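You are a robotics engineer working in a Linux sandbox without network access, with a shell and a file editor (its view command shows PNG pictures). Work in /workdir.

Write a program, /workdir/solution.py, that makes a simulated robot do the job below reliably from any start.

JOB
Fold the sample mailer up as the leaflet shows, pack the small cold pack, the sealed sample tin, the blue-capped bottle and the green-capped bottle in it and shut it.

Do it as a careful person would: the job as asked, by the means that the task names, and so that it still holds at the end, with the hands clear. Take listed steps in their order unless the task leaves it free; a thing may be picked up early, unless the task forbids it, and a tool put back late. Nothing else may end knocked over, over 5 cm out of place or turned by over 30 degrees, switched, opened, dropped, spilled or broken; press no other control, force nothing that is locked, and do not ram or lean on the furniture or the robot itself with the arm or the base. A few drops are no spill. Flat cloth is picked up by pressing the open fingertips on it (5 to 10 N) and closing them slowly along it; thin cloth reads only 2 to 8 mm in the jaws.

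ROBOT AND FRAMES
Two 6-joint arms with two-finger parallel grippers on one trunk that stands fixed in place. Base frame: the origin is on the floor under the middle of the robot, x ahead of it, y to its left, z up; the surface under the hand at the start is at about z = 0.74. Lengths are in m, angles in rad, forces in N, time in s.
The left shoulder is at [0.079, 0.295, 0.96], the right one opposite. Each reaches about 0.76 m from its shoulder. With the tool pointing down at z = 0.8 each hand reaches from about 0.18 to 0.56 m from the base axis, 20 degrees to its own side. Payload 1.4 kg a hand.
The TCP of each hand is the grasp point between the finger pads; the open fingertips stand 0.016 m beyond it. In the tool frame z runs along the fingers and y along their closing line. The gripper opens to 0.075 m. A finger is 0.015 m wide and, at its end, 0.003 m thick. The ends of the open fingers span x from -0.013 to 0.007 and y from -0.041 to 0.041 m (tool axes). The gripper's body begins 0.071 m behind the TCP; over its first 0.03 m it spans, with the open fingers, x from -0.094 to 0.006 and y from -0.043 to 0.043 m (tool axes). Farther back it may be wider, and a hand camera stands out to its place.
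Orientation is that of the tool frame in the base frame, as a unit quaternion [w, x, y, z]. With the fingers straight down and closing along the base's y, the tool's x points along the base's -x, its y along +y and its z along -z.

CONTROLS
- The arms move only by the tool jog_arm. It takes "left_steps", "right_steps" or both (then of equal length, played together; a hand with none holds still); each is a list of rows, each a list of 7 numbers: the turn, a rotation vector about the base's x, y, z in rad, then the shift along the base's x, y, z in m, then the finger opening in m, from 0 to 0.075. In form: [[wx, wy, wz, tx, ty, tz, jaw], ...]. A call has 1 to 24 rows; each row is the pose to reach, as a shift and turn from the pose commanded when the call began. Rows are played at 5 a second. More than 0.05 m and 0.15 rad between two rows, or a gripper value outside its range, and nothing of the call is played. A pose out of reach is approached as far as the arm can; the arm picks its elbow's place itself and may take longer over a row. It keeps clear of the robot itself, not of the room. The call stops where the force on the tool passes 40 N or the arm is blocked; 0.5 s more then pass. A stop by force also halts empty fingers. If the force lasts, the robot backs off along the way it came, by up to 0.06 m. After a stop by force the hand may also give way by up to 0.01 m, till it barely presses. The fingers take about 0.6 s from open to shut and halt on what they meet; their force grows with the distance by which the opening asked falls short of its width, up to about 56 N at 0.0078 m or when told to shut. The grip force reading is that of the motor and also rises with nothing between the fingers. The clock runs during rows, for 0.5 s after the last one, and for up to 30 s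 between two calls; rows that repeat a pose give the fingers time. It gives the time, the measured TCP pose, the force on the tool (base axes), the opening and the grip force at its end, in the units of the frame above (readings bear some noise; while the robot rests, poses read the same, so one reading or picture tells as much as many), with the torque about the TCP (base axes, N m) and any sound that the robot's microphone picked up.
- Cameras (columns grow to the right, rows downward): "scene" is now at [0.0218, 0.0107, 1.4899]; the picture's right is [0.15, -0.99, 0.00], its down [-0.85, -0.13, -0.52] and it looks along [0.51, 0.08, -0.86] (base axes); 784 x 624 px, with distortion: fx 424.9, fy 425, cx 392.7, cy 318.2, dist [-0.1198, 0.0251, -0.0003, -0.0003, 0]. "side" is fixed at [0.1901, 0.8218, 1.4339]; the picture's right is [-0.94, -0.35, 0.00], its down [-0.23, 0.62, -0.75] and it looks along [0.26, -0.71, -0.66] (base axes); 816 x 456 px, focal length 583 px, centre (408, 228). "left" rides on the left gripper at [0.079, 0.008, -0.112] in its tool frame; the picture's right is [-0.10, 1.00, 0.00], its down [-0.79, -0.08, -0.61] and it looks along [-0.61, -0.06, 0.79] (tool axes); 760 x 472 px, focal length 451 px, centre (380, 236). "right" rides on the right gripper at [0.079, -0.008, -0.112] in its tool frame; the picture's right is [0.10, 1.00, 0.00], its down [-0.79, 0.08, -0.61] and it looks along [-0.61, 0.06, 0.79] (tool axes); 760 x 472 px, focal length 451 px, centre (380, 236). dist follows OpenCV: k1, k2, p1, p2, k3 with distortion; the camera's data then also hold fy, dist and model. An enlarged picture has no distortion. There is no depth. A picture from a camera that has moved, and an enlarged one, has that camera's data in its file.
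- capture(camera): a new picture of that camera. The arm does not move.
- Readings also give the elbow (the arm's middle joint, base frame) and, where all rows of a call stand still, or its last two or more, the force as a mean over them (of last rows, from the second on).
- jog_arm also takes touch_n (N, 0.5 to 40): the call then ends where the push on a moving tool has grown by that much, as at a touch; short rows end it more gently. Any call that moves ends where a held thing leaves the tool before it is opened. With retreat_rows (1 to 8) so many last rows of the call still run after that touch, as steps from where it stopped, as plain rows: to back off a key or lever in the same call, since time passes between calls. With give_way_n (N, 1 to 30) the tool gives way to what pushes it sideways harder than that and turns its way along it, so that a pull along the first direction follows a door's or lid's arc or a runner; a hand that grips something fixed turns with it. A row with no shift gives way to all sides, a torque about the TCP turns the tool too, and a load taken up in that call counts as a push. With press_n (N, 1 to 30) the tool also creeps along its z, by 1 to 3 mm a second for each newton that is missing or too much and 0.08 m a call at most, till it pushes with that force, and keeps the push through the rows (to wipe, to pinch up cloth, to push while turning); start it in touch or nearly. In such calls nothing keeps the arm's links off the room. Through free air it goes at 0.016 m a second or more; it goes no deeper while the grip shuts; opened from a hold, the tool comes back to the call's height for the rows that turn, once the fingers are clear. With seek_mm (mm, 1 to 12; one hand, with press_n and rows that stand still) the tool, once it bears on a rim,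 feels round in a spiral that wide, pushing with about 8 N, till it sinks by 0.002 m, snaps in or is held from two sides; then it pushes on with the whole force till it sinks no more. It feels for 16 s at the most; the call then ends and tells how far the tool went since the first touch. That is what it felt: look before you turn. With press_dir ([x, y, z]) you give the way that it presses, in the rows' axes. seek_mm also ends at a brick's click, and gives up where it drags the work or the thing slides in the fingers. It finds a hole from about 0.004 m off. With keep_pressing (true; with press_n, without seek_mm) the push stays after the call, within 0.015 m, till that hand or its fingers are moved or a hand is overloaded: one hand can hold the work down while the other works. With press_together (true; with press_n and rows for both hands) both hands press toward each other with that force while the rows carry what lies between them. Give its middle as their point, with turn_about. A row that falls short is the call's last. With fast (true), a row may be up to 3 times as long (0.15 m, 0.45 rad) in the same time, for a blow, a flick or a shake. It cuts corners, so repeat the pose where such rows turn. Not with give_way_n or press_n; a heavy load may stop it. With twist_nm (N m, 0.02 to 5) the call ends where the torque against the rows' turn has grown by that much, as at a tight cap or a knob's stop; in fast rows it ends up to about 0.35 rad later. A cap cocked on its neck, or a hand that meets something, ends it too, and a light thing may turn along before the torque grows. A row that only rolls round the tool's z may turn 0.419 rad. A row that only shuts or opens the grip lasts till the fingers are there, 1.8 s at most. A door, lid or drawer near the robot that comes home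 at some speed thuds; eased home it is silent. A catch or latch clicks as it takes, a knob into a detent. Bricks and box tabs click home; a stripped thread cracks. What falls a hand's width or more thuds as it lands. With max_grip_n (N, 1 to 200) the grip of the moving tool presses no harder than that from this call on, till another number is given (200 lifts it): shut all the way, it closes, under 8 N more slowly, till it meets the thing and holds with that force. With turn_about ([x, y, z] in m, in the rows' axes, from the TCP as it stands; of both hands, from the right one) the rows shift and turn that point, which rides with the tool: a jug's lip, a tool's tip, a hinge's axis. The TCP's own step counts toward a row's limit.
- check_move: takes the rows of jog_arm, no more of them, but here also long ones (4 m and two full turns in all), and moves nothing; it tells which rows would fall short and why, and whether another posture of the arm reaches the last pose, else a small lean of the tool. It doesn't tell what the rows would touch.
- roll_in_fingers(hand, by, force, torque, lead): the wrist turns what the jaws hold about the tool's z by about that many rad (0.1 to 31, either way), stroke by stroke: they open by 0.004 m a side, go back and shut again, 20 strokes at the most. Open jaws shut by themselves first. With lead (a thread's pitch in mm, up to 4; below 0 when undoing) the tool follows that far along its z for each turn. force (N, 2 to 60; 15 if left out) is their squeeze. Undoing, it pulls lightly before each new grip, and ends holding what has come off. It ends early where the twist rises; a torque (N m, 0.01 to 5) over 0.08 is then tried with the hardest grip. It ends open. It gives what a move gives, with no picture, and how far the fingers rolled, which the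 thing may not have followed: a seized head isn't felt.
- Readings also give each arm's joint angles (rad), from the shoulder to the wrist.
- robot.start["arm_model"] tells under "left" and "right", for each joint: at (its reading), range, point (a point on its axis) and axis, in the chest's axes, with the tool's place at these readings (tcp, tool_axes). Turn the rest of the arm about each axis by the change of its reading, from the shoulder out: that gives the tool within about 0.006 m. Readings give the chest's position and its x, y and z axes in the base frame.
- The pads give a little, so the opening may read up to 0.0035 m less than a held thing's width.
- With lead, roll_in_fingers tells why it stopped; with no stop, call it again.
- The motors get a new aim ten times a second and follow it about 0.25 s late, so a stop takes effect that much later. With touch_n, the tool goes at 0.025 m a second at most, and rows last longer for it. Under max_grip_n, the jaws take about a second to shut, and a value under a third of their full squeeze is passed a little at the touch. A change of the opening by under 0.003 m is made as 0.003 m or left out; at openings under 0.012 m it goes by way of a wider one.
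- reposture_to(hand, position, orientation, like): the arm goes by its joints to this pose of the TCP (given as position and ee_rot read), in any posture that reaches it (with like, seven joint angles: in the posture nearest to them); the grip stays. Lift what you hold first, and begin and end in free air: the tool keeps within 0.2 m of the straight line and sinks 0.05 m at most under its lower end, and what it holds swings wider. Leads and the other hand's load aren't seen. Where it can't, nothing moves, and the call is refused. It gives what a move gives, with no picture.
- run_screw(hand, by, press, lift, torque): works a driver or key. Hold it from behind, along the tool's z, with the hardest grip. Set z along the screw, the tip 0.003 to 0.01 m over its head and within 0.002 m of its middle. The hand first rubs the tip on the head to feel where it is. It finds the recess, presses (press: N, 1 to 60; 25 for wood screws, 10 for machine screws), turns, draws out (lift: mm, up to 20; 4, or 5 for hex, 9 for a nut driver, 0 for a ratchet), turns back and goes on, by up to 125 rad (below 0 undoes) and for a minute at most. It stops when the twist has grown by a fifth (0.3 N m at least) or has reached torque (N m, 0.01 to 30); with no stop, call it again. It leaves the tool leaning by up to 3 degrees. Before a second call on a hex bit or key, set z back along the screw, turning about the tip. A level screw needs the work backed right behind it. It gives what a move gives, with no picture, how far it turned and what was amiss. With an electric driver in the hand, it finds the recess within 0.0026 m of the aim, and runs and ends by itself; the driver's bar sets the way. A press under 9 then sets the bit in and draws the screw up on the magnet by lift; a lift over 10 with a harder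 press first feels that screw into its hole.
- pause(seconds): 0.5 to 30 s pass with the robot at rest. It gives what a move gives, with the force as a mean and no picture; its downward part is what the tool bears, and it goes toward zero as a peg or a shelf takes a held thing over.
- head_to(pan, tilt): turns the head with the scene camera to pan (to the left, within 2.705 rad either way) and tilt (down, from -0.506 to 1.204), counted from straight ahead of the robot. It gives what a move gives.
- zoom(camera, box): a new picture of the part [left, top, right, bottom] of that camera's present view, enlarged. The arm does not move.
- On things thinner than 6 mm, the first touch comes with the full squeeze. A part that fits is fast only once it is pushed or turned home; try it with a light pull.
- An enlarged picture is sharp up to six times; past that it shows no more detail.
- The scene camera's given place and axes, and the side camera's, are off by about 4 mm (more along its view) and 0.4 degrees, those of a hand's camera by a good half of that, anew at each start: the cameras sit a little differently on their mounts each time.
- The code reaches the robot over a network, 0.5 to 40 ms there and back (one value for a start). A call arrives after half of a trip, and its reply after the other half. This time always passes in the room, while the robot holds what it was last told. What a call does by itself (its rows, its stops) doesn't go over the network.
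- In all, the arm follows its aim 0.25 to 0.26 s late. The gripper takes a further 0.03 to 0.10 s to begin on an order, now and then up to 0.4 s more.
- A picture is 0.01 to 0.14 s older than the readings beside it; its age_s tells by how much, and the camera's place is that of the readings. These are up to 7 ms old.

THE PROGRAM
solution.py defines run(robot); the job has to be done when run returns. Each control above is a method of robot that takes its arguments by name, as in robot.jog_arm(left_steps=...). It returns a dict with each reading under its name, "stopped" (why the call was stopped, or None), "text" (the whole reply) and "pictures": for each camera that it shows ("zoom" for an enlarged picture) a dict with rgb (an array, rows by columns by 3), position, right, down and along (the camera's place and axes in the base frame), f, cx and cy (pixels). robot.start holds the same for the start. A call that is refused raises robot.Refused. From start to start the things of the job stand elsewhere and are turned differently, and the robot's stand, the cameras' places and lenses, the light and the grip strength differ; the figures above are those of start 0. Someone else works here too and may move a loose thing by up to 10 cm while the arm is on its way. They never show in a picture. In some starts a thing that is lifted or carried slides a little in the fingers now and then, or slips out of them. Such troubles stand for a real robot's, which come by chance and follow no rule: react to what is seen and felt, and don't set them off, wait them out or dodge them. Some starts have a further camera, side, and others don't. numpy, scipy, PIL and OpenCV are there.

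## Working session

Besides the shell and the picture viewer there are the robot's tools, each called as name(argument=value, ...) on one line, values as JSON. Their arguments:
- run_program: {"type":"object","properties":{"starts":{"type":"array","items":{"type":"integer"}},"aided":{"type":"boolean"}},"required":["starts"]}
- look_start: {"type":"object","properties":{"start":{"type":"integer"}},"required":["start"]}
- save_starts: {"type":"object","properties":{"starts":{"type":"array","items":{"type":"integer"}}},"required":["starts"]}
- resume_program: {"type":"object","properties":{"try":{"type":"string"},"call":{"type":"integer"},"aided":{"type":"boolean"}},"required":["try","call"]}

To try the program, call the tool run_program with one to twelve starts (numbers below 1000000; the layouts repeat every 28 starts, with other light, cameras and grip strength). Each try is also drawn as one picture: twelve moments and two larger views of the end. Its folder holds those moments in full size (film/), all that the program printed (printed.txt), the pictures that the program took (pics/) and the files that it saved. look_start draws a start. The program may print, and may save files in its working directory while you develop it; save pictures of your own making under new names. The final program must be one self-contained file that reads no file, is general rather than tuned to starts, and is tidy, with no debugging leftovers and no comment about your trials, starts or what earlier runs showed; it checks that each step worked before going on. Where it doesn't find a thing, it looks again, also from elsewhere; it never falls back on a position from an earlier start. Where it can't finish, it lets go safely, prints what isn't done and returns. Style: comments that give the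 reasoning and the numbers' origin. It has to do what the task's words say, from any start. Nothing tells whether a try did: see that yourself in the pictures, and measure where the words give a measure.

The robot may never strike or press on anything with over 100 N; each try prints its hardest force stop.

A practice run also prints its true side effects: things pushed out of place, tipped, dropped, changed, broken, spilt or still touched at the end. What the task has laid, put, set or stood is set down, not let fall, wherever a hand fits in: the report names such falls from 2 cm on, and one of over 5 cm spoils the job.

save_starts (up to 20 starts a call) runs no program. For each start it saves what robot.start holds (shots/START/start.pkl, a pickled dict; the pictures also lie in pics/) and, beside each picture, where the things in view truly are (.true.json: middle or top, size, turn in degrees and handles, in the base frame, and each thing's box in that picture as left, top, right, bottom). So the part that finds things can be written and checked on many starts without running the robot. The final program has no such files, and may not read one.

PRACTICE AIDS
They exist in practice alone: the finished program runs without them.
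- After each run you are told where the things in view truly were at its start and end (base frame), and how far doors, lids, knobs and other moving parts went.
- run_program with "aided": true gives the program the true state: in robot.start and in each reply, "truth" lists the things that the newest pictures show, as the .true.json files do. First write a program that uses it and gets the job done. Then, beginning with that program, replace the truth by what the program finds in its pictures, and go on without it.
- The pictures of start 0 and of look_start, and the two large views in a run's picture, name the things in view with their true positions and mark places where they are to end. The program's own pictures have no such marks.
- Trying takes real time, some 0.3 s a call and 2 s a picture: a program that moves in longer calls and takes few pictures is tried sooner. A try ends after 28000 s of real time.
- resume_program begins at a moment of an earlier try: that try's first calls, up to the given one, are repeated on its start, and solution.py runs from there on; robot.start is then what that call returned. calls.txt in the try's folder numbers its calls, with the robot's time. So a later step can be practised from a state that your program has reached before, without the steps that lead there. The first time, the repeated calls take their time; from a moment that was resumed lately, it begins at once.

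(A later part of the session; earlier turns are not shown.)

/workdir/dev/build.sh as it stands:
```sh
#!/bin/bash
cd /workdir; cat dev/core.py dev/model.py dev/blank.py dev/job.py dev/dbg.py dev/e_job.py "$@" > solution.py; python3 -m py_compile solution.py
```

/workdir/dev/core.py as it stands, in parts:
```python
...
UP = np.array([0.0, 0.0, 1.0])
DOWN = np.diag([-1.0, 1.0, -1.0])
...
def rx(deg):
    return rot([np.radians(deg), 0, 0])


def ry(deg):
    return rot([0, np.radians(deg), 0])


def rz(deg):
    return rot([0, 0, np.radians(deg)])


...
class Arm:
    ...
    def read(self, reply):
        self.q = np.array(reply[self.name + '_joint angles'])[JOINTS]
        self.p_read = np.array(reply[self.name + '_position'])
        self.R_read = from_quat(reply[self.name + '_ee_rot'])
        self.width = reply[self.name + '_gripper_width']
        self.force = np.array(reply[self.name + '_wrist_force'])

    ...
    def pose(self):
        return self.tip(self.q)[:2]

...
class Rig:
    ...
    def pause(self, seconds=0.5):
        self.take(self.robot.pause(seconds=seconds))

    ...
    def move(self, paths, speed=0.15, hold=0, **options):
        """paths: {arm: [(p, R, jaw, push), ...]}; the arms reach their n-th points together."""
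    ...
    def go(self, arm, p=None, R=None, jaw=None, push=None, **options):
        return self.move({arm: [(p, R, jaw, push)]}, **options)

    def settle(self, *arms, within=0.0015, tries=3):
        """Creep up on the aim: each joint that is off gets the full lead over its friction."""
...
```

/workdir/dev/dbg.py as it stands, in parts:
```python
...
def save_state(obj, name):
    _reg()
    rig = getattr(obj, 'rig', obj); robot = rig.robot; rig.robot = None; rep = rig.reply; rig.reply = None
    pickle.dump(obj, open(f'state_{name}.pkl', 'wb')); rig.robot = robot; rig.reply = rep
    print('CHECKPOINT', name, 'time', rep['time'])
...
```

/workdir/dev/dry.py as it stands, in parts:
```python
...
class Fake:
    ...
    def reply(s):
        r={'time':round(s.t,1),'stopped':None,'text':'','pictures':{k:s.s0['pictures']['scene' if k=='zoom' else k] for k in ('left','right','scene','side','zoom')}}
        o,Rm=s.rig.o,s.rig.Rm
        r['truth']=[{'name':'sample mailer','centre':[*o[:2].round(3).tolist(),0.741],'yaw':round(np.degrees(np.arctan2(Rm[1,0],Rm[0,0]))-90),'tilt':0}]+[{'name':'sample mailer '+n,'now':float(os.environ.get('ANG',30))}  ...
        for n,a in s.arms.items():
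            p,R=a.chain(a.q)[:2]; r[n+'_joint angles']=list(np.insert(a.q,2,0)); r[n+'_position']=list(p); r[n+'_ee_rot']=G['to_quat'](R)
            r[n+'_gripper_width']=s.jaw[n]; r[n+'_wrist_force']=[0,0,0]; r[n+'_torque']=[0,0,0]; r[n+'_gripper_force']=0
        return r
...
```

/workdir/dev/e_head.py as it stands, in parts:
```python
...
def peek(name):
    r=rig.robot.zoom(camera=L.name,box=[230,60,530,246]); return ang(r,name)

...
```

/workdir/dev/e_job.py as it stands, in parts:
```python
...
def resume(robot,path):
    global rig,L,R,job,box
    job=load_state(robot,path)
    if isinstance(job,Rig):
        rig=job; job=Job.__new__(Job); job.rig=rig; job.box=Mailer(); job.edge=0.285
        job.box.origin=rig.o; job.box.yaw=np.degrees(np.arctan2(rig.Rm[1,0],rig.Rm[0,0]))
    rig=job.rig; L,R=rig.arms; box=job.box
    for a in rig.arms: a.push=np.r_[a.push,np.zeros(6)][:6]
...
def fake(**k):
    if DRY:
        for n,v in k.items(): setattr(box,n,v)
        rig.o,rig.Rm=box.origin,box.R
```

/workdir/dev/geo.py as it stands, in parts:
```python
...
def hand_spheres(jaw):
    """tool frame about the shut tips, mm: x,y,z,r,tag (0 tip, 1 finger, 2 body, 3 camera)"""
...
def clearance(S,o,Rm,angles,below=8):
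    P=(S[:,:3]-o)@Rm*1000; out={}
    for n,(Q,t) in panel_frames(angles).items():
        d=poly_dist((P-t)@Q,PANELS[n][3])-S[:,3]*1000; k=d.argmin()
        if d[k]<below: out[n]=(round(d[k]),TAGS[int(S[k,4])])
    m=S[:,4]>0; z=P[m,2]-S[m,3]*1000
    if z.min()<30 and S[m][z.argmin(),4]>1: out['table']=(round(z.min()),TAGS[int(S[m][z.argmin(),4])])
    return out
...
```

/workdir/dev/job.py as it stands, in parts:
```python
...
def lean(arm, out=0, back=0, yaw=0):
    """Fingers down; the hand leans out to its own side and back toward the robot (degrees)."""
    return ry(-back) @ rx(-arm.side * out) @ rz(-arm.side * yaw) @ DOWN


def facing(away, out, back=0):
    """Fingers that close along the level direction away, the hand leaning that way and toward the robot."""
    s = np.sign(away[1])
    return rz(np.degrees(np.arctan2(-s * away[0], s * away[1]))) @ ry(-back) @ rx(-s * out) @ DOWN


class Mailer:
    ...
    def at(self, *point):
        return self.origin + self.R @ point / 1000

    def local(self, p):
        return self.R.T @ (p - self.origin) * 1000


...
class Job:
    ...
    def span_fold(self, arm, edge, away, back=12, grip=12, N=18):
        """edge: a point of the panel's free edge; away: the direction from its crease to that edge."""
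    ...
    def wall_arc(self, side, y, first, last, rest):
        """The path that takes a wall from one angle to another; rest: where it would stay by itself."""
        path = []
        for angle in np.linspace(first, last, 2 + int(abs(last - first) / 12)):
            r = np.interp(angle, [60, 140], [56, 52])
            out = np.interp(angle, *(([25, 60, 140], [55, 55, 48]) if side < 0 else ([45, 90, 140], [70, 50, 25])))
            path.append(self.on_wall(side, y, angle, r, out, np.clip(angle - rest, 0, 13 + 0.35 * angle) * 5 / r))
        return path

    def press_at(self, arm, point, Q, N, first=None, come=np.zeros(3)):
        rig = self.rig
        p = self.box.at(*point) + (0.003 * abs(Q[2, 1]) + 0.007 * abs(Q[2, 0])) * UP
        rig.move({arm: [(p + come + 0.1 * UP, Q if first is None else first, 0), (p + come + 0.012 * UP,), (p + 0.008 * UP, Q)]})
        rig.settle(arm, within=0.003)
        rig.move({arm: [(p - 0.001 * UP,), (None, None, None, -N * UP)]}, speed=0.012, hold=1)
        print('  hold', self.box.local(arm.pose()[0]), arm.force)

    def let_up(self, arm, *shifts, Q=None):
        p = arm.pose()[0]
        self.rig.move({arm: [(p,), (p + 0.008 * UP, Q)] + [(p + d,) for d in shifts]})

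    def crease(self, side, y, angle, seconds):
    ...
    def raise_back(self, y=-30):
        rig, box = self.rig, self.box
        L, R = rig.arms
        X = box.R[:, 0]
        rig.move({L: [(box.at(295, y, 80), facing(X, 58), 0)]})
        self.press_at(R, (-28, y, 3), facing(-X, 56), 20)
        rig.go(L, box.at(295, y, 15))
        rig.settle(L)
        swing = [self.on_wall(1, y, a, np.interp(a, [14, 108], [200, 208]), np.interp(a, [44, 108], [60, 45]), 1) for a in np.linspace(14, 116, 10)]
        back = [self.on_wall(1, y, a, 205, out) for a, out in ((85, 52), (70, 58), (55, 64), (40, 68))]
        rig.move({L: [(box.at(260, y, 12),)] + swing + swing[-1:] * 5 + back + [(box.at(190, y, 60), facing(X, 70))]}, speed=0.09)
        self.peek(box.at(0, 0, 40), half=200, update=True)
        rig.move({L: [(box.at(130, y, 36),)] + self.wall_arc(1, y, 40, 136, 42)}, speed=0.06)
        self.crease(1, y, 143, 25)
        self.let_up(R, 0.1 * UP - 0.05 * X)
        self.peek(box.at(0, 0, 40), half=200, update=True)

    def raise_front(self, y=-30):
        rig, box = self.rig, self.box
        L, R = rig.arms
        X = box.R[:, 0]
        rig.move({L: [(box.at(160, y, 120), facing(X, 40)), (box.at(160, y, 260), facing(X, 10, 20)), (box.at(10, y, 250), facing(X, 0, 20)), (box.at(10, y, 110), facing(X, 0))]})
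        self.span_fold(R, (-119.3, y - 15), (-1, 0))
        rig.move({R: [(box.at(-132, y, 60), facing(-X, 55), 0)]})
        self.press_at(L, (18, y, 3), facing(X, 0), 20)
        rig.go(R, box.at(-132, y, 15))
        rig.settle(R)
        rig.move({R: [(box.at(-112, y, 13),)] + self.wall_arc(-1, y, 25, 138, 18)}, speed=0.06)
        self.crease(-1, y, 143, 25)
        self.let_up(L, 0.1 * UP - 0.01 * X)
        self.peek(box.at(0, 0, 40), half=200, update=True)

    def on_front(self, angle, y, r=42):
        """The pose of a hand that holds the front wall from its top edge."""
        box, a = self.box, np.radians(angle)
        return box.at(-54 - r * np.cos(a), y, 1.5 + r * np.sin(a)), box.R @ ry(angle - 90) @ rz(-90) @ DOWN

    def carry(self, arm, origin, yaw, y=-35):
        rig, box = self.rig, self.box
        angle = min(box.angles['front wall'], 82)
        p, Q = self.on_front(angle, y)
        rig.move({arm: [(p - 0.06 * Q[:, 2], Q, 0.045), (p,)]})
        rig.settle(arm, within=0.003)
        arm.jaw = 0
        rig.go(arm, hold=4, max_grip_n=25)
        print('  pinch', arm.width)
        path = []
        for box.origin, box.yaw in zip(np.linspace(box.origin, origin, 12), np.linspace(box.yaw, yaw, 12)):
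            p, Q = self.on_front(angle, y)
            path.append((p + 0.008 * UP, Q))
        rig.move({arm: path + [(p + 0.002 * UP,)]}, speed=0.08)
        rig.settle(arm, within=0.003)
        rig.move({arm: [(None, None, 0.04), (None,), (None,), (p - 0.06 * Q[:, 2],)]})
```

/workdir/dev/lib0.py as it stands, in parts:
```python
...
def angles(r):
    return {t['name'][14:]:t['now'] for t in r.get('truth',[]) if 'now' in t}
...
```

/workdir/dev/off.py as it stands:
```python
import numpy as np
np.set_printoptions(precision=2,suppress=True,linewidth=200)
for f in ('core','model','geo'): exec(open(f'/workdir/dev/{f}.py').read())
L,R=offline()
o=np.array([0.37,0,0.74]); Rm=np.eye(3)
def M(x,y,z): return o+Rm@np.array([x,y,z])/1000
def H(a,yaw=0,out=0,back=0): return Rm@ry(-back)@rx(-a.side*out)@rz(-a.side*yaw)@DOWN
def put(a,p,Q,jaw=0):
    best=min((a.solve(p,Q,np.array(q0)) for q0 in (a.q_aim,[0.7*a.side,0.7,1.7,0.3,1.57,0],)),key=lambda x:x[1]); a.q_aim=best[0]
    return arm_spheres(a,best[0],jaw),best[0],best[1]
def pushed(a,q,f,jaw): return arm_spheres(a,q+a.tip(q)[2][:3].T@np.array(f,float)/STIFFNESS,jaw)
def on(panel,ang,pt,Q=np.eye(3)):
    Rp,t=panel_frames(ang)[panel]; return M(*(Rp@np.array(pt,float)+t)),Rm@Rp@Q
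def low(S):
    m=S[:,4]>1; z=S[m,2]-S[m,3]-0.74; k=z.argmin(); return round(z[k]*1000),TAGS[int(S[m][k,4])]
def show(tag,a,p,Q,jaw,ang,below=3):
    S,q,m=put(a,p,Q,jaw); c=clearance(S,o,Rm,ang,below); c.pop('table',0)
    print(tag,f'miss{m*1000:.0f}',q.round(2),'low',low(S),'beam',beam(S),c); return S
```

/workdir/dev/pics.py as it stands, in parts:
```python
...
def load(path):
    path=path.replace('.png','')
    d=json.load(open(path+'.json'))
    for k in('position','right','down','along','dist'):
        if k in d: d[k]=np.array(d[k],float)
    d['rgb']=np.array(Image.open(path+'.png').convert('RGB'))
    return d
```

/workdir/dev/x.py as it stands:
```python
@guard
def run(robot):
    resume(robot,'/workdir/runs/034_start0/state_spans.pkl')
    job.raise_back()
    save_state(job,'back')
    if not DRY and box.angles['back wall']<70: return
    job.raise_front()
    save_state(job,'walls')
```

```bash
cd /workdir; cat > /tmp/t.py <<'E'
exec(open('/workdir/dev/off.py').read()); exec(open('/workdir/dev/job.py').read())
Rm=rz(90); X=Rm[:,0]
ang={'back wall':85,'flap':26,'front wall':143}
for x0,y0,y in ((0.373,-0.05,-10),(0.373,0,-30),(0.373,0,-10),(0.373,0.03,-30),(0.44,0.03,0),(0.44,0.03,20)):
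  o=np.array([x0,y0,0.74]); print(x0,y0,y)
  for x,z,o_,b in ((85,255,15,20),(10,250,10,20),(15,3,0,0),(15,3,-5,0),(15,3,-5,15)):
    S=show(f'  L {x} {z} {o_} {b}',L,M(x,y,z),facing(X,o_,b),0,ang,12)
  T=show('  R',R,M(-13,y,33),facing(-X,50),0,ang,12); print(gap(S,T))
E
python3 /tmp/t.py | sed "s/'base': (., 'tip'), //; s/beam [0-9]*//"
```

```text
0.373 -0.05 -10
  L 85 255 15 20 miss0 [0.62 0.28 1.42 1.01 1.55 0.58] low (319, 'body')  {}
  L 10 250 10 20 miss0 [0.79 0.56 1.02 1.2  1.69 0.74] low (319, 'body')  {}
  L 15 3 0 0 miss0 [0.74 1.11 1.01 1.02 1.57 0.74] low (82, 'body')  {'front wall': (4, 'finger'), 'lid': (3, 'body'), 'flap': (1, 'wrist'), 'right wing': (3, 'body')}
  L 15 3 -5 0 miss0 [0.76 1.2  0.83 1.16 1.63 0.76] low (79, 'body')  {'front wall': (0, 'finger'), 'lid': (11, 'body'), 'flap': (5, 'forearm'), 'right wing': (11, 'body')}
  L 15 3 -5 15 miss0 [0.83 0.97 1.28 0.78 1.82 0.83] low (77, 'body')  {'base': (-1, 'tip'), 'front wall': (1, 'finger'), 'lid': (11, 'body'), 'flap': (11, 'wrist')}
  R miss0 [0.26 0.74 1.95 0.15 0.74 0.39] low (56, 'body')  {'front wall': (-2, 'tip')}
(10, 'body', 'finger')
0.373 0 -30
  L 85 255 15 20 miss0 [0.48 0.24 1.46 1.01 1.49 0.45] low (319, 'body')  {}
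  L 10 250 10 20 miss0 [0.67 0.46 1.16 1.13 1.65 0.63] low (319, 'body')  {}
  L 15 3 0 0 miss0 [0.63 1.04 1.16 0.94 1.57 0.63] low (82, 'body')  {'front wall': (4, 'finger'), 'lid': (3, 'body'), 'flap': (3, 'wrist'), 'right wing': (3, 'body')}
  L 15 3 -5 0 miss0 [0.66 1.1  1.04 1.06 1.64 0.66] low (79, 'body')  {'front wall': (0, 'finger'), 'lid': (11, 'body'), 'flap': (11, 'forearm'), 'right wing': (11, 'body')}
  L 15 3 -5 15 miss0 [0.73 0.88 1.45 0.67 1.81 0.72] low (77, 'body')  {'base': (-1, 'tip'), 'front wall': (0, 'finger'), 'lid': (11, 'body'), 'flap': (9, 'wrist')}
  R miss0 [0.36 0.81 1.81 0.12 0.77 0.54] low (56, 'body')  {'front wall': (-1, 'tip')}
(10, 'body', 'finger')
0.373 0 -10
  L 85 255 15 20 miss0 [0.5  0.17 1.55 0.99 1.5  0.47] low (319, 'body')  {}
  L 10 250 10 20 miss0 [0.71 0.39 1.26 1.11 1.66 0.66] low (319, 'body')  {}
  L 15 3 0 0 miss0 [0.66 0.97 1.29 0.88 1.57 0.66] low (82, 'body')  {'front wall': (4, 'finger'), 'lid': (3, 'body'), 'flap': (1, 'wrist'), 'right wing': (3, 'body')}
  L 15 3 -5 0 miss0 [0.69 1.03 1.18 0.99 1.64 0.69] low (79, 'body')  {'front wall': (0, 'finger'), 'lid': (11, 'body'), 'right wing': (11, 'body')}
  L 15 3 -5 15 miss0 [0.76 0.83 1.54 0.64 1.81 0.75] low (77, 'body')  {'base': (-1, 'tip'), 'front wall': (1, 'finger'), 'lid': (11, 'body'), 'flap': (10, 'wrist')}
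  R miss0 [0.38 0.77 1.92 0.04 0.78 0.56] low (56, 'body')  {'front wall': (-2, 'tip')}
(10, 'body', 'finger')
0.373 0.03 -30
  L 85 255 15 20 miss0 [0.4  0.19 1.52 1.01 1.46 0.38] low (319, 'body')  {}
  L 10 250 10 20 miss0 [0.62 0.38 1.28 1.09 1.62 0.57] low (319, 'body')  {}
  L 15 3 0 0 miss0 [0.58 0.97 1.3  0.87 1.57 0.58] low (82, 'body')  {'front wall': (4, 'finger'), 'lid': (3, 'body'), 'flap': (3, 'wrist'), 'right wing': (3, 'body')}
  L 15 3 -5 0 miss0 [0.61 1.02 1.2  0.97 1.64 0.61] low (79, 'body')  {'front wall': (0, 'finger'), 'lid': (11, 'body'), 'right wing': (11, 'body')}
  L 15 3 -5 15 miss0 [0.67 0.81 1.58 0.6  1.8  0.67] low (77, 'body')  {'base': (-1, 'tip'), 'front wall': (0, 'finger'), 'lid': (11, 'body'), 'flap': (9, 'wrist')}
  R miss0 [0.43 0.84 1.77 0.07 0.8  0.62] low (56, 'body')  {'front wall': (-2, 'tip')}
(10, 'body', 'finger')
0.44 0.03 0
  L 85 255 15 20 miss0 [0.36 0.34 1.34 1.05 1.45 0.34] low (319, 'body')  {}
  L 10 250 10 20 miss0 [0.56 0.52 1.07 1.16 1.6  0.53] low (319, 'body')  {}
  L 15 3 0 0 miss0 [0.54 1.1  1.03 1.01 1.57 0.54] low (82, 'body')  {'front wall': (4, 'finger'), 'lid': (3, 'body'), 'flap': (0, 'wrist'), 'right wing': (3, 'body')}
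  L 15 3 -5 0 miss0 [0.57 1.17 0.9  1.12 1.64 0.57] low (79, 'body')  {'front wall': (0, 'finger'), 'lid': (11, 'body'), 'flap': (9, 'forearm'), 'right wing': (11, 'body')}
  L 15 3 -5 15 miss0 [0.62 0.91 1.39 0.68 1.79 0.62] low (77, 'body')  {'base': (-1, 'tip'), 'front wall': (0, 'finger'), 'lid': (11, 'body'), 'flap': (8, 'wrist')}
  R miss0 [0.4  0.94 1.55 0.22 0.79 0.58] low (56, 'body')  {'front wall': (-2, 'tip')}
(10, 'body', 'finger')
0.44 0.03 20
  L 85 255 15 20 miss0 [0.38 0.26 1.44 1.02 1.45 0.36] low (319, 'body')  {}
  L 10 250 10 20 miss0 [0.59 0.44 1.19 1.12 1.61 0.55] low (319, 'body')  {}
  L 15 3 0 0 miss0 [0.56 1.02 1.19 0.93 1.57 0.56] low (82, 'body')  {'front wall': (4, 'finger'), 'lid': (3, 'body'), 'flap': (0, 'wrist')}
  L 15 3 -5 0 miss0 [0.59 1.08 1.08 1.03 1.64 0.59] low (79, 'body')  {'front wall': (0, 'finger'), 'lid': (11, 'body'), 'flap': (11, 'wrist')}
  L 15 3 -5 15 miss0 [0.65 0.86 1.5  0.63 1.8  0.64] low (77, 'body')  {'base': (-1, 'tip'), 'front wall': (0, 'finger'), 'lid': (11, 'body'), 'flap': (9, 'wrist')}
  R miss0 [0.41 0.88 1.67 0.14 0.79 0.6 ] low (56, 'body')  {'front wall': (-2, 'tip')}
(10, 'body', 'finger')
```

```bash
cd /workdir; python3 - <<'E'
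s=open('dev/job.py').read()
a=s.index("    def raise_front(self"); b=s.index("    def on_front(")
new='''    def raise_front(self, y=-10):
        rig, box = self.rig, self.box
        L, R = rig.arms
        X = box.R[:, 0]
        self.span_fold(R, (-119.3, y - 25), (-1, 0))
        rig.move({L: [(box.at(160, y, 120), facing(X, 40)), (box.at(140, y, 255), facing(X, 20, 20)), (box.at(5, y, 250), facing(X, 8, 20)), (box.at(0, y, 150), facing(X, 0, 15))],
                  R: [(box.at(-132, y, 60), facing(-X, 55), 0)]})
        self.press_at(L, (15, y, 3), facing(X, 0, 10), 20, come=-0.01 * X)
        rig.go(R, box.at(-132, y, 15))
        rig.settle(R)
        rig.move({R: [(box.at(-112, y, 13),)] + self.wall_arc(-1, y, 25, 138, 18)}, speed=0.06)
        self.crease(-1, y, 143, 25)
        self.let_up(L, 0.1 * UP - 0.01 * X)
        self.peek(box.at(0, 0, 40), half=200, update=True)

'''
s=s[:a]+new+s[b:]
s=s.replace("[55, 55, 48]","[55, 55, 52]").replace("facing(-X, 56), 20","facing(-X, 58), 20")
open('dev/job.py','w').write(s)
s=open('dev/dry.py').read()
s=s.replace("r[n+'_gripper_width']=s.jaw[n];","r[n+'_gripper_width']=s.jaw[n] if s.jaw[n]>0 else 0.06;")
open('dev/dry.py','w').write(s)
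E
dev/build.sh dev/x.py; ANG=80 python3 dev/dry.py | grep -v "wall\|truth" | tail -20
```

```text
  hold [-72.647  -10.693  -78.9653] [0 0 0]
  span 0.06  top 0.06
  hold [ 57.8235  30.8075 -67.856 ] [0 0 0]
  DRY call 38: gap (3, 'wrist', 'body') beam 89 miss 0.000 [715, 627]
  DRY call 39: gap (5, 'wrist', 'body') beam 89 miss 0.000 [628, 594]
  DRY call 40: gap (1, 'wrist', 'finger') beam 89 miss 0.000 [628, 598]
dry time 130 calls 41
```

```bash
cd /workdir; sed -i 's/facing(X, 0, 10), 20, come/facing(X, 2, 10), 15, come/' dev/job.py; dev/build.sh dev/x.py; ANG=80 python3 dev/dry.py | grep -v "wall\|truth" | tail -20
```

```text
  hold [-72.647  -10.693  -78.9653] [0 0 0]
  span 0.06  top 0.06
  hold [ 49.9878  22.7655 -53.7678] [0 0 0]
  DRY call 38: gap (9, 'wrist', 'body') beam 92 miss 0.000 [715, 627]
  DRY call 39: gap (13, 'wrist', 'body') beam 92 miss 0.000 [628, 594]
  DRY call 40: gap (12, 'wrist', 'body') beam 92 miss 0.000 [628, 598]
dry time 129 calls 41
```

resume_program(try="runs/034_start0", call=125, aided=true)

```text
start 0: the program ran to its end; ended at 338 s after 43 calls; force stops 0; side effects: none; picture: runs/044_start0/film.png
truly, at the start (base frame, m): sample mailer middle [0.434, 0.024, 0.741], turned -102.0 degrees; small cold pack middle [0.553, -0.292, 0.749], turned -42.0 degrees; sample mailer inside top [0.438, 0.023, 0.743], turned -102.0 degrees; sealed sample tin middle [0.346, -0.294, 0.751], turned 144.0 degrees; blue-capped bottle middle [0.389, 0.423, 0.753], turned -12.0 degrees; green-capped bottle middle [0.626, 0.329, 0.753], turned -111.0 degrees; sample mailer right front ear middle [0.324, -0.079, 0.741], turned to -0.0 degrees (shut 90.0, open 0.0); sample mailer left front ear middle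 [0.377, 0.163, 0.741], turned to -0.0 degrees (shut 90.0, open 0.0); sample mailer right outer wall middle [0.405, -0.109, 0.741], turned to -0.0 degrees (shut 90.0, open 0.0); sample mailer right wall top middle [0.397, -0.144, 0.741], turned to 0.0 degrees (shut 90.0, open 0.0); sample mailer right inner wall middle [0.39, -0.179, 0.741], turned to 0.0 degrees (shut 90.0, open 0.0); sample mailer front wall middle [0.35, 0.042, 0.741], turned to 0.0 degrees (shut 90.0, open 0.0); sample mailer left wall top middle [0.47, 0.192, 0.741], turned to 0.0 degrees (shut 90.0, open 0.0); sample mailer left outer wall middle [0.463, 0.157, 0.741], turned to -0.0 degrees (shut 90.0, open 0.0); sample mailer left inner wall middle [0.478, 0.226, 0.741], turned to 0.0 degrees (shut 90.0, open 0.0); sample mailer right back ear middle [0.49, -0.115, 0.741], turned to 0.0 degrees (shut 90.0, open 0.0)
truly, at the end (base frame, m): sample mailer middle [0.373, -0.041, 0.741], turned 1.0 degrees; small cold pack middle [0.553, -0.292, 0.749], turned -42.0 degrees; sample mailer inside top [0.373, -0.037, 0.743], turned 1.0 degrees; sealed sample tin middle [0.346, -0.294, 0.751], turned 144.0 degrees; blue-capped bottle middle [0.389, 0.423, 0.753], turned -12.0 degrees; green-capped bottle middle [0.626, 0.329, 0.753], turned -111.0 degrees; sample mailer front wall middle [0.374, -0.098, 0.774], turned to 83.9 degrees (shut 90.0, open 0.0); sample mailer lid middle [0.372, 0.06, 0.849], turned to -0.0 degrees (shut 90.0, open 0.0); sample mailer back wall middle [0.372, 0.026, 0.772], turned to 66.7 degrees (shut 90.0, open 0.0); sample mailer right front ear middle [0.498, -0.097, 0.772], turned to -1.0 degrees (shut 90.0, open 0.0); sample mailer tuck flap middle [0.372, 0.078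, 0.926], turned to 26.9 degrees (shut 90.0, open 0.0); sample mailer left front ear middle [0.25, -0.1, 0.772], turned to -1.0 degrees (shut 90.0, open 0.0); sample mailer right lid wing middle [0.488, 0.061, 0.85], turned to 0.7 degrees (shut 90.0, open 0.0); sample mailer left lid wing middle [0.256, 0.058, 0.849], turned to 0.3 degrees (shut 90.0, open 0.0); sample mailer right back ear middle [0.496, 0.027, 0.77], turned to -0.9 degrees (shut 90.0, open 0.0); sample mailer left back ear middle [0.248, 0.024, 0.77], turned to -0.9 degrees (shut 90.0, open 0.0)
truly, parts that move: sample mailer right front ear turns from 90 (shut) to 0 (open) degrees: -0 at the start, -12.1 to -0 on the way, -1 at the end; sample mailer left front ear turns from 90 (shut) to 0 (open) degrees: -0 at the start, -12.1 to -0 on the way, -1 at the end; sample mailer right outer wall turns from 90 (shut) to 0 (open) degrees: -0 at the start, -0 to 0.8 on the way, 0.1 at the end; sample mailer right wall top turns from 90 (shut) to 0 (open) degrees: 0 at the start, 0 to 0.1 on the way, 0 at the end; sample mailer right inner wall turns from 90 (shut) to 0 (open) degrees: 0 at the start, 0 to 0 on the way, 0 at the end; sample mailer front wall turns from 90 (shut) to 0 (open) degrees: 0 at the start, 0 to 140.8 on the way, 83.9 at the end; sample mailer left wall top turns from 90 (shut) to 0 (open) degrees: 0 at the start, 0 to 0 on the way, 0 at the end; sample mailer left outer wall turns from 90 (shut) to 0 (open) degrees: -0 at the start, -1 to -0 on the way, -0.8 at the end
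  hold [-29.6232 -30.3861   0.021 ] [-1.1 -2.2 22.2]
   truth  [0.373, -0.042, 0.741] y91.0 t0 BW=46 FW=15 lid=1 RLW=1 TF=27
  wall 138 57 0 [-3.6  5.6  4.1]
  wall 142 58 0 [-3.   5.1  5.9]
   truth  [0.373, -0.042, 0.741] y91.0 t0 BW=139 FW=15 LBE=-8 RBE=-8 RLW=1 TF=27
   truth  [0.373, -0.042, 0.741] y91.0 t0 BW=82 FW=14 LBE=-1 RBE=-1 RLW=1 TF=27
CHECKPOINT back time 267.9
  span 0.0667  top 0.0591
  hold [18.244  -6.3921  2.1605] [-1.2  0.8 17.4]
  wall 138 50 0 [-2.  -5.9  7.4]
  wall 139 50 0 [-1.5 -5.2  8.4]
  wall 141 50 0.8 [-1.9 -5.5  8.2]
  wall 141 49 1.3 [-2.5 -6.6  8.2]
   truth  [0.373, -0.042, 0.741] y91.0 t0 BW=67 FW=140 LBE=-1 LFE=-11 LOW=-1 RBE=-1 RFE=-11 RLW=1
   truth  [0.373, -0.041, 0.741] y91.0 t0 BW=67 FW=84 LBE=-1 LFE=-1 RBE=-1 RFE=-1 RLW=1 TF=27
CHECKPOINT walls time 338.0
```

```bash
cd /workdir
cat > /tmp/t.py <<'E'
exec(open('/workdir/dev/off.py').read()); exec(open('/workdir/dev/job.py').read())
ang={'back wall':75,'flap':26,'front wall':86}
for y,tilt in ((25,20),(25,30),(-25,25)):
  print(y,tilt)
  for x0,y0,yaw in ((0.373,-0.04,90),(0.39,-0.02,60),(0.41,0,30),(0.43,0,0),(0.47,0,0)):
    o=np.array([x0,y0,0.74]); Rm=rz(yaw)
    Q=Rm@rx(-tilt)@rz(-90)@DOWN
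    S=show(f'  L {yaw}',L,M(-56,y,42),Q,0,ang,12)
E
python3 /tmp/t.py | sed "s/'base': (., 'tip'), //"; python3 -c "
import pickle;print(pickle.load(open('/workdir/shots/0/start.pkl','rb'))['arm_model']['left']['range'])"
```

```text
25 20
  L 90 miss0 [0.98 0.89 1.26 0.79 1.86 0.95] low (117, 'body') beam 48 {'front wall': (-4, 'finger')}
  L 60 miss0 [0.92 0.7  1.62 0.5  1.7  0.38] low (117, 'body') beam 57 {'front wall': (-4, 'finger')}
  L 30 miss0 [ 0.8   0.59  1.81  0.4   1.49 -0.23] low (117, 'body') beam 112 {'front wall': (-4, 'finger')}
  L 0 miss0 [ 0.68  0.62  1.75  0.54  1.3  -0.86] low (117, 'body') beam 178 {'front wall': (-4, 'finger')}
  L 0 miss0 [ 0.62  0.73  1.56  0.64  1.29 -0.92] low (117, 'body') beam 218 {'front wall': (-4, 'finger')}
25 30
  L 90 miss0 [1.03 0.81 1.44 0.6  2.02 0.97] low (99, 'cam') beam 32 {'front wall': (-4, 'finger')}
  L 60 miss0 [0.95 0.6  1.86 0.2  1.78 0.38] low (99, 'cam') beam 44 {'front wall': (-4, 'finger')}
  L 30 miss0 [ 0.78  0.49  2.04  0.1   1.44 -0.23] low (99, 'cam') beam 105 {'front wall': (-4, 'finger')}
  L 0 miss0 [ 0.61  0.56  1.9   0.36  1.15 -0.89] low (99, 'cam') beam 178 {'front wall': (-4, 'finger')}
  L 0 miss0 [ 0.56  0.67  1.71  0.47  1.13 -0.94] low (99, 'cam') beam 217 {'front wall': (-4, 'finger')}
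-25 25
  L 90 miss0 [0.92 0.96 1.15 0.76 1.91 0.87] low (111, 'cam') beam 90 {'front wall': (-4, 'finger')}
  L 60 miss0 [0.89 0.8  1.47 0.47 1.72 0.34] low (111, 'cam') beam 93 {'front wall': (-4, 'finger')}
  L 30 miss0 [ 0.82  0.69  1.67  0.36  1.48 -0.21] low (111, 'cam') beam 133 {'front wall': (-4, 'finger')}
  L 0 miss0 [ 0.74  0.68  1.66  0.49  1.25 -0.78] low (111, 'cam') beam 178 {'front wall': (-4, 'finger')}
  L 0 miss0 [ 0.68  0.79  1.47  0.6   1.24 -0.84] low (111, 'cam') beam 211 {'front wall': (-4, 'finger')}
[[-2.58309, 3.01942], [-1.53589, 2.05949], [0.0, 0.0], [0.03491, 3.05433], [-1.53589, 1.53589], [0.03491, 3.10669], [-2.05949, 2.05949]]
```

```bash
cd /workdir; python3 - <<'E'
s=open('dev/job.py').read()
a=s.index("    def on_front(self")
new='''    def on_front(self, angle, y, r=42):
        """The pose of a hand that holds the front wall from its top edge."""
        box, a = self.box, np.radians(angle)
        return box.at(-54 - r * np.cos(a), y, 1.5 + r * np.sin(a)), box.R @ ry(angle - 90) @ rx(-20) @ rz(-90) @ DOWN

    def carry(self, arm, origin, yaw, y=-25):
        rig, box = self.rig, self.box
        angle = box.angles['front wall']
        p, Q = self.on_front(angle, y)
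        rig.move({arm: [(p - 0.07 * Q[:, 2], Q, 0.04), (p,)]})
        rig.settle(arm, within=0.003)
        arm.jaw = 0
        rig.go(arm, hold=4, max_grip_n=25)
        print('  pinch', arm.width)
        path = []
        for box.origin, box.yaw in zip(np.linspace(box.origin, origin, 12), np.linspace(box.yaw, yaw, 12)):
            p, Q = self.on_front(angle, y)
            path.append((p + 0.006 * UP, Q))
        rig.move({arm: path + [(p + 0.002 * UP,)]}, speed=0.08)
        rig.settle(arm, within=0.003)
        rig.move({arm: [(None, None, 0.03), (None,), (None,), (p - 0.07 * Q[:, 2],)]})

    def on_ear(self, arm, end, angle, force=0, r=33, z=22):
        """A point of a path: the shut fingertips on the outer face of a front (end -1) or back ear."""
        box, s, a = self.box, arm.side, np.radians(angle)
        wall = np.radians(box.angles['front wall' if end < 0 else 'back wall'])
        along, normal = np.array([-end * np.sin(a), s * np.cos(a), 0]), np.array([-end * np.cos(a), -s * np.sin(a), 0])
        if end < 0:
            Q = lean(arm, 35, 0, np.interp(angle, [20, 120], [70, 0]))
        else:
            Q = lean(arm, np.interp(angle, [50, 140], [46, 36]), np.interp(angle, [60, 140], [0, 22]), np.interp(angle, [50, 150], [0, 80]))
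        clear = 1.5 + 6 * abs(Q[:, 0] @ normal) + 3 * abs(Q[:, 1] @ normal)
        p = np.array([end * (54 + z / np.tan(wall)), s * 100.2, z]) + r * along - clear * normal
        return box.at(*p), box.R @ Q, 0, force * box.R @ normal

    def fold_ear(self, arm, end, angle=160):
        rig, box = self.rig, self.box
        p, Q = self.on_ear(arm, end, -25)[:2]
        rig.move({arm: [(p + [0, 0.06 * arm.side, 0.07], Q, 0), (p,)]})
        rig.settle(arm, within=0.003)
        rig.move({arm: [self.on_ear(arm, end, a, np.clip(a, 0, 13 + 0.35 * a) * 1.5 / 33) for a in np.linspace(0, angle, 12)]}, speed=0.05, hold=1)
        print('  ear', box.local(arm.pose()[0]), box.local(arm.aim[0]), arm.force)
        self.peek(box.at(0, 100 * arm.side, 30), half=150)
        rig.pause(15)
        p = self.on_ear(arm, end, 70)[0]
        rig.move({arm: [self.on_ear(arm, end, a) for a in (140, 115, 90, 70)] + [(p + [0, 0.06 * arm.side, 0.04],)]}, speed=0.08)
        self.peek(box.at(0, 100 * arm.side, 30), half=150, update=True)
'''
open('dev/job.py','w').write(s[:a]+new)
E
cat > /tmp/t.py <<'E'
exec(open('/workdir/dev/off.py').read()); exec(open('/workdir/dev/job.py').read())
j=Job.__new__(Job); j.box=b=Mailer(); o=b.origin=np.array([0.43,0,0.74]); Rm=np.eye(3)
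b.angles.update({'back wall':78,'flap':26,'front wall':82}); ang=b.angles
T=show('R',R,M(0,-35,5),lean(R,35,0,90),0,ang,12)
for e,n in ((1,'left back ear'),(-1,'left front ear')):
  for a in (-25,0,30,60,90,120,140,160):
    ang[n]=max(a,0); p,Q=j.on_ear(L,e,a)[:2]
    S=show(f'{e} {a}',L,p,Q,0,ang,6); print('    ',gap(S,T)) if a>130 else 0
  ang[n]=90
E
python3 /tmp/t.py | sed "s/'base': (., 'tip'), //; s/beam [0-9]*//"
```

```text
R miss0 [ 0.49  0.76  1.74  0.32  1.04 -1.  ] low (49, 'cam')  {'base': (-1, 'tip')}
1 -25 miss0 [0.08 1.15 1.1  0.81 0.77 0.12] low (51, 'body')  {}
1 0 miss0 [0.07 1.09 1.22 0.76 0.77 0.11] low (51, 'body')  {'left back ear': (-4, 'finger')}
1 30 miss0 [0.08 1.02 1.35 0.69 0.77 0.11] low (51, 'body')  {'left back ear': (1, 'tip')}
1 60 miss0 [0.12 0.95 1.47 0.6  0.79 0.03] low (53, 'body')  {'left back ear': (1, 'tip'), 'left wing': (-1, 'body')}
1 90 miss0 [ 0.22  0.77  1.74  0.31  0.9  -0.28] low (64, 'cam')  {'lid': (6, 'finger'), 'left back ear': (0, 'tip'), 'left wing': (-10, 'body')}
1 120 miss0 [ 0.33  0.65  1.94  0.05  1.03 -0.61] low (51, 'cam')  {'lid': (5, 'body'), 'left back ear': (0, 'tip'), 'left wing': (2, 'body')}
1 140 miss0 [ 0.4   0.61  2.04 -0.11  1.13 -0.85] low (52, 'cam')  {'left back ear': (0, 'tip')}
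     (37, 'finger', 'finger')
1 160 miss0 [ 0.42  0.63  2.01 -0.1   1.14 -0.97] low (54, 'cam')  {'left back ear': (1, 'tip')}
     (27, 'finger', 'finger')
-1 -25 miss0 [ 0.32  0.48  2.17  0.28  0.99 -0.84] low (69, 'cam')  {'left front ear': (-5, 'finger')}
-1 0 miss0 [ 0.29  0.51  2.12  0.32  0.99 -0.87] low (69, 'cam')  {'left front ear': (-4, 'finger')}
-1 30 miss0 [ 0.27  0.57  2.02  0.37  0.98 -0.77] low (72, 'cam')  {'left front ear': (-4, 'finger')}
-1 60 miss0 [ 0.25  0.66  1.88  0.43  0.98 -0.43] low (73, 'body')  {'left front ear': (-3, 'finger')}
-1 90 miss0 [ 0.26  0.73  1.79  0.45  0.98 -0.05] low (69, 'body')  {'left front ear': (0, 'tip'), 'left wing': (-1, 'finger')}
-1 120 miss0 [0.27 0.76 1.78 0.42 0.98 0.32] low (67, 'body')  {'left front ear': (1, 'tip'), 'left back ear': (0, 'finger'), 'left wing': (-1, 'finger')}
-1 140 miss0 [0.29 0.75 1.8  0.39 0.99 0.35] low (67, 'body')  {'left front ear': (1, 'tip'), 'left back ear': (-3, 'finger'), 'left wing': (2, 'finger')}
     (90, 'body', 'finger')
-1 160 miss0 [0.32 0.73 1.84 0.36 0.99 0.38] low (67, 'body')  {'left front ear': (1, 'tip'), 'left back ear': (-1, 'finger')}
     (82, 'body', 'finger')
```

```bash
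cd /workdir; python3 - <<'E'
s=open('dev/job.py').read()
s=s.replace("Q = lean(arm, 35, 0, np.interp(angle, [20, 120], [70, 0]))","Q = lean(arm, 38, np.interp(angle, [40, 140], [8, -8]), np.interp(angle, [90, 160], [90, 60]))")
s=s.replace("Q = lean(arm, np.interp(angle, [50, 140], [46, 36]), np.interp(angle, [60, 140], [0, 22]), np.interp(angle, [50, 150], [0, 80]))","Q = lean(arm, np.interp(angle, [80, 150], [50, 38]), np.interp(angle, [10, 80], [5, 25]), np.interp(angle, [40, 160], [0, 60]))")
open('dev/job.py','w').write(s)
E
python3 /tmp/t.py | sed "s/'base': (., 'tip'), //; s/beam [0-9]*//"
```

```text
R miss0 [ 0.49  0.76  1.74  0.32  1.04 -1.  ] low (49, 'cam')  {'base': (-1, 'tip')}
1 -25 miss0 [0.07 1.09 1.25 0.64 0.71 0.11] low (45, 'body')  {}
1 0 miss0 [0.06 1.04 1.34 0.6  0.71 0.09] low (45, 'body')  {'left back ear': (-4, 'finger')}
1 30 miss0 [0.06 0.92 1.59 0.37 0.71 0.09] low (45, 'body')  {'left back ear': (1, 'tip')}
1 60 miss0 [ 0.11  0.78  1.87  0.04  0.74 -0.02] low (47, 'body')  {'left back ear': (1, 'tip'), 'left wing': (0, 'finger')}
1 90 miss0 [ 0.19  0.69  2.05 -0.2   0.82 -0.2 ] low (28, 'cam')  {'left back ear': (0, 'tip'), 'left wing': (-5, 'finger')}
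1 120 miss0 [ 0.29  0.64  2.07 -0.21  0.97 -0.38] low (32, 'cam')  {'left back ear': (0, 'tip'), 'left wing': (1, 'body')}
1 140 miss0 [ 0.35  0.63  2.05 -0.19  1.06 -0.51] low (37, 'cam')  {'left back ear': (0, 'tip')}
     (55, 'finger', 'finger')
1 160 miss0 [ 0.39  0.64  2.02 -0.17  1.11 -0.66] low (42, 'cam')  {'left back ear': (1, 'tip')}
     (38, 'finger', 'finger')
-1 -25 miss0 [ 0.34  0.36  2.41 -0.01  1.   -1.17] low (58, 'cam')  {}
-1 0 miss0 [ 0.3   0.4   2.35  0.04  0.98 -1.21] low (58, 'cam')  {'left front ear': (-4, 'finger')}
-1 30 miss0 [ 0.29  0.44  2.27  0.08  0.98 -1.22] low (58, 'cam')  {'left front ear': (-4, 'finger')}
-1 60 miss0 [ 0.3   0.51  2.14  0.19  0.97 -1.21] low (58, 'cam')  {'left front ear': (-4, 'tip')}
-1 90 miss0 [ 0.32  0.59  1.99  0.32  0.95 -1.17] low (58, 'cam')  {'left front ear': (-4, 'finger')}
-1 120 miss0 [ 0.34  0.68  1.83  0.45  0.92 -0.91] low (61, 'cam')  {'left front ear': (0, 'tip')}
-1 140 miss0 [ 0.36  0.73  1.76  0.51  0.91 -0.74] low (66, 'cam')  {'left front ear': (1, 'tip')}
     (41, 'finger', 'finger')
-1 160 miss0 [ 0.37  0.73  1.77  0.49  0.91 -0.57] low (70, 'body')  {'left front ear': (0, 'tip')}
     (36, 'finger', 'finger')
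```

```bash
cd /workdir; cat > /tmp/t2.py <<'E'
exec(open('/workdir/dev/off.py').read()); exec(open('/workdir/dev/job.py').read())
o=np.array([0.43,0,0.74]); Rm=np.eye(3)
HS=hand_spheres(0)
def hand(p,Q): return np.c_[p+HS[:,:3]@Q.T/1000,HS[:,3]/1000,HS[:,4]]
ang={'back wall':84,'flap':26,'front wall':82}
import itertools
for phi in (30,60,90,120,160):
    a=np.radians(phi); along=np.array([-np.sin(a),np.cos(a),0]); n=np.array([-np.cos(a),-np.sin(a),0]); res=[]
    for out,back,yaw in itertools.product((35,42,50,56),(0,10,20,30,40),(0,20,40,60,90)):
        Q=lean(L,out,back,yaw); p=M(*(np.array([57,100.2,22])+33*along-(1.5+6*abs(Q[:,0]@n)+3*abs(Q[:,1]@n))*n))
        S=hand(p,Q); c=clearance(S,o,Rm,ang,99); m=min(c[k][0] for k in ('lid','left wing','back wall','left front ear','front wall') if k in c); lo=low(S)[0]
        res.append((min(m,lo-18),m,lo,out,back,yaw))
    print(phi,[r[1:] for r in sorted(res)[::-1][:7]])
E
python3 /tmp/t2.py
```

```text
30 [(26, 58, 35, 30, 90), (28, 42, 42, 30, 90), (22, 45, 50, 0, 0), (21, 45, 50, 10, 0), (21, 44, 50, 20, 0), (24, 38, 56, 0, 20), (20, 40, 56, 10, 20)]
60 [(25, 58, 35, 30, 90), (28, 42, 42, 30, 90), (24, 45, 42, 20, 90), (22, 62, 35, 20, 90), (18, 42, 35, 30, 60), (22, 35, 56, 0, 0), (19, 35, 56, 20, 0)]
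90 [(27, 62, 35, 20, 90), (27, 45, 42, 20, 90), (22, 42, 35, 30, 60), (17, 42, 42, 30, 90), (15, 58, 35, 30, 90), (13, 47, 42, 10, 90), (12, 65, 35, 10, 90)]
120 [(23, 62, 35, 20, 90), (21, 45, 42, 20, 90), (18, 42, 35, 30, 60), (13, 42, 42, 30, 90), (12, 58, 35, 30, 90), (19, 27, 42, 30, 60), (9, 65, 35, 10, 90)]
160 [(12, 29, 35, 40, 60), (10, 42, 35, 30, 60), (9, 58, 35, 30, 90), (9, 42, 42, 30, 90), (9, 27, 42, 30, 60), (8, 49, 35, 40, 90), (7, 62, 35, 20, 90)]
```

```bash
cd /workdir; python3 - <<'E'
s=open('dev/job.py').read()
s=s.replace("Q = lean(arm, np.interp(angle, [80, 150], [50, 38]), np.interp(angle, [10, 80], [5, 25]), np.interp(angle, [40, 160], [0, 60]))","Q = lean(arm, *(np.interp(angle, [15, 60, 160], v) for v in ([50, 38, 35], [12, 28, 25], [0, 88, 88])))")
open('dev/job.py','w').write(s)
E
sed -i 's/for a in (-25,0,30,60,90,120,140,160)/for a in (-25,0,15,30,45,60,90,120,160)/; s/for e,n in .*/for e,n in ((1,"left back ear"),):/' /tmp/t.py; python3 /tmp/t.py | sed "s/'base': (., 'tip'), //; s/beam [0-9]*//"
cat > dev/x.py <<'E'
@guard
def run(robot):
    resume(robot,'/workdir/runs/044_start0/state_walls.pkl')
    rig.move({R:[(box.at(-140,-10,80),),([0.33,-0.33,0.9],lean(R,0,20))]})
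    job.carry(L,np.array([0.43,0,0.74]),0); fake()
    job.peek(box.at(0,0,40),half=200,update=True)
    rig.go(L,box.at(-20,160,140),lean(L,35,10,60))
    save_state(job,'square')
    for a,b in ((L,R),(R,L)):
        job.press_at(b,(0,35*b.side,3),lean(b,35,0,90),20,come=np.array([0,0.03*b.side,0]))
        job.fold_ear(a,1); job.fold_ear(a,-1)
        job.let_up(b,[0,0.05*b.side,0.12])
    save_state(job,'ears')
E
dev/build.sh dev/x.py; ANG=80 python3 dev/dry.py | grep -v "wall\|truth" | tail -20
```

```text
R miss0 [ 0.49  0.76  1.74  0.32  1.04 -1.  ] low (49, 'cam')  {'base': (-1, 'tip')}
1 -25 miss0 [0.07 1.   1.43 0.42 0.72 0.11] low (45, 'body')  {'left back ear': (3, 'finger')}
1 0 miss0 [0.06 0.96 1.51 0.4  0.71 0.09] low (45, 'body')  {'left back ear': (-3, 'tip')}
1 15 miss0 [0.06 0.93 1.56 0.37 0.71 0.09] low (45, 'body')  {'left back ear': (-1, 'tip')}
1 30 miss0 [ 0.12  0.77  1.81  0.15  0.81 -0.35] low (43, 'cam')  {'left back ear': (1, 'tip'), 'left wing': (-5, 'finger')}
1 45 miss0 [ 0.21  0.63  2.05 -0.08  0.93 -0.78] low (35, 'cam')  {'left back ear': (-4, 'finger')}
1 60 miss0 [ 0.3   0.55  2.26 -0.32  1.07 -1.24] low (50, 'cam')  {'left back ear': (-3, 'tip')}
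1 90 miss0 [ 0.36  0.55  2.26 -0.32  1.12 -1.18] low (53, 'cam')  {'left back ear': (-4, 'tip')}
1 120 miss0 [ 0.41  0.56  2.21 -0.29  1.16 -1.14] low (56, 'cam')  {'left back ear': (0, 'tip')}
1 160 miss0 [ 0.44  0.62  2.08 -0.2   1.19 -1.11] low (59, 'cam')  {'left back ear': (1, 'tip')}
     (25, 'finger', 'finger')
  miss left 0.035 [0.9  1.4  0.26 1.41 1.92 0.85]
  pinch 0.06
  miss left 0.029 [ 0.78  0.7   1.61  0.58  1.41 -0.81]
  hold [-65.6822 -95.5252 -59.8981] [0 0 0]
  ear [65.9144 62.8745 38.9818] [42.326 70.743 22.   ] [0 0 0]
  ear [-66.9898  66.573   19.1995] [-40.9443  71.2459  22.    ] [0 0 0]
  hold [-69.3573  94.1818 -66.1951] [0 0 0]
  ear [ 65.2615 -63.1749  37.9608] [ 42.326 -70.743  22.   ] [0 0 0]
  ear [-67.4904 -67.8928  18.8943] [-40.9443 -71.2459  22.    ] [0 0 0]
dry time 160 calls 49
```

```bash
cd /workdir; python3 - <<'E'
s=open('dev/job.py').read()
s=s.replace("box.R @ ry(angle - 90) @ rx(-20) @ rz(-90) @ DOWN","box.R @ rx(-25) @ rz(-90) @ DOWN").replace("def carry(self, arm, origin, yaw, y=-25)","def carry(self, arm, origin, yaw, y=-20)").replace("p - 0.07 * Q[:, 2]","p - 0.05 * Q[:, 2]")
open('dev/job.py','w').write(s)
E
dev/build.sh dev/x.py; ANG=80 python3 dev/dry.py | grep -v "wall\|truth\|ear\|hold" | tail -20
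```

```text
  pinch 0.06
dry time 161 calls 50
```

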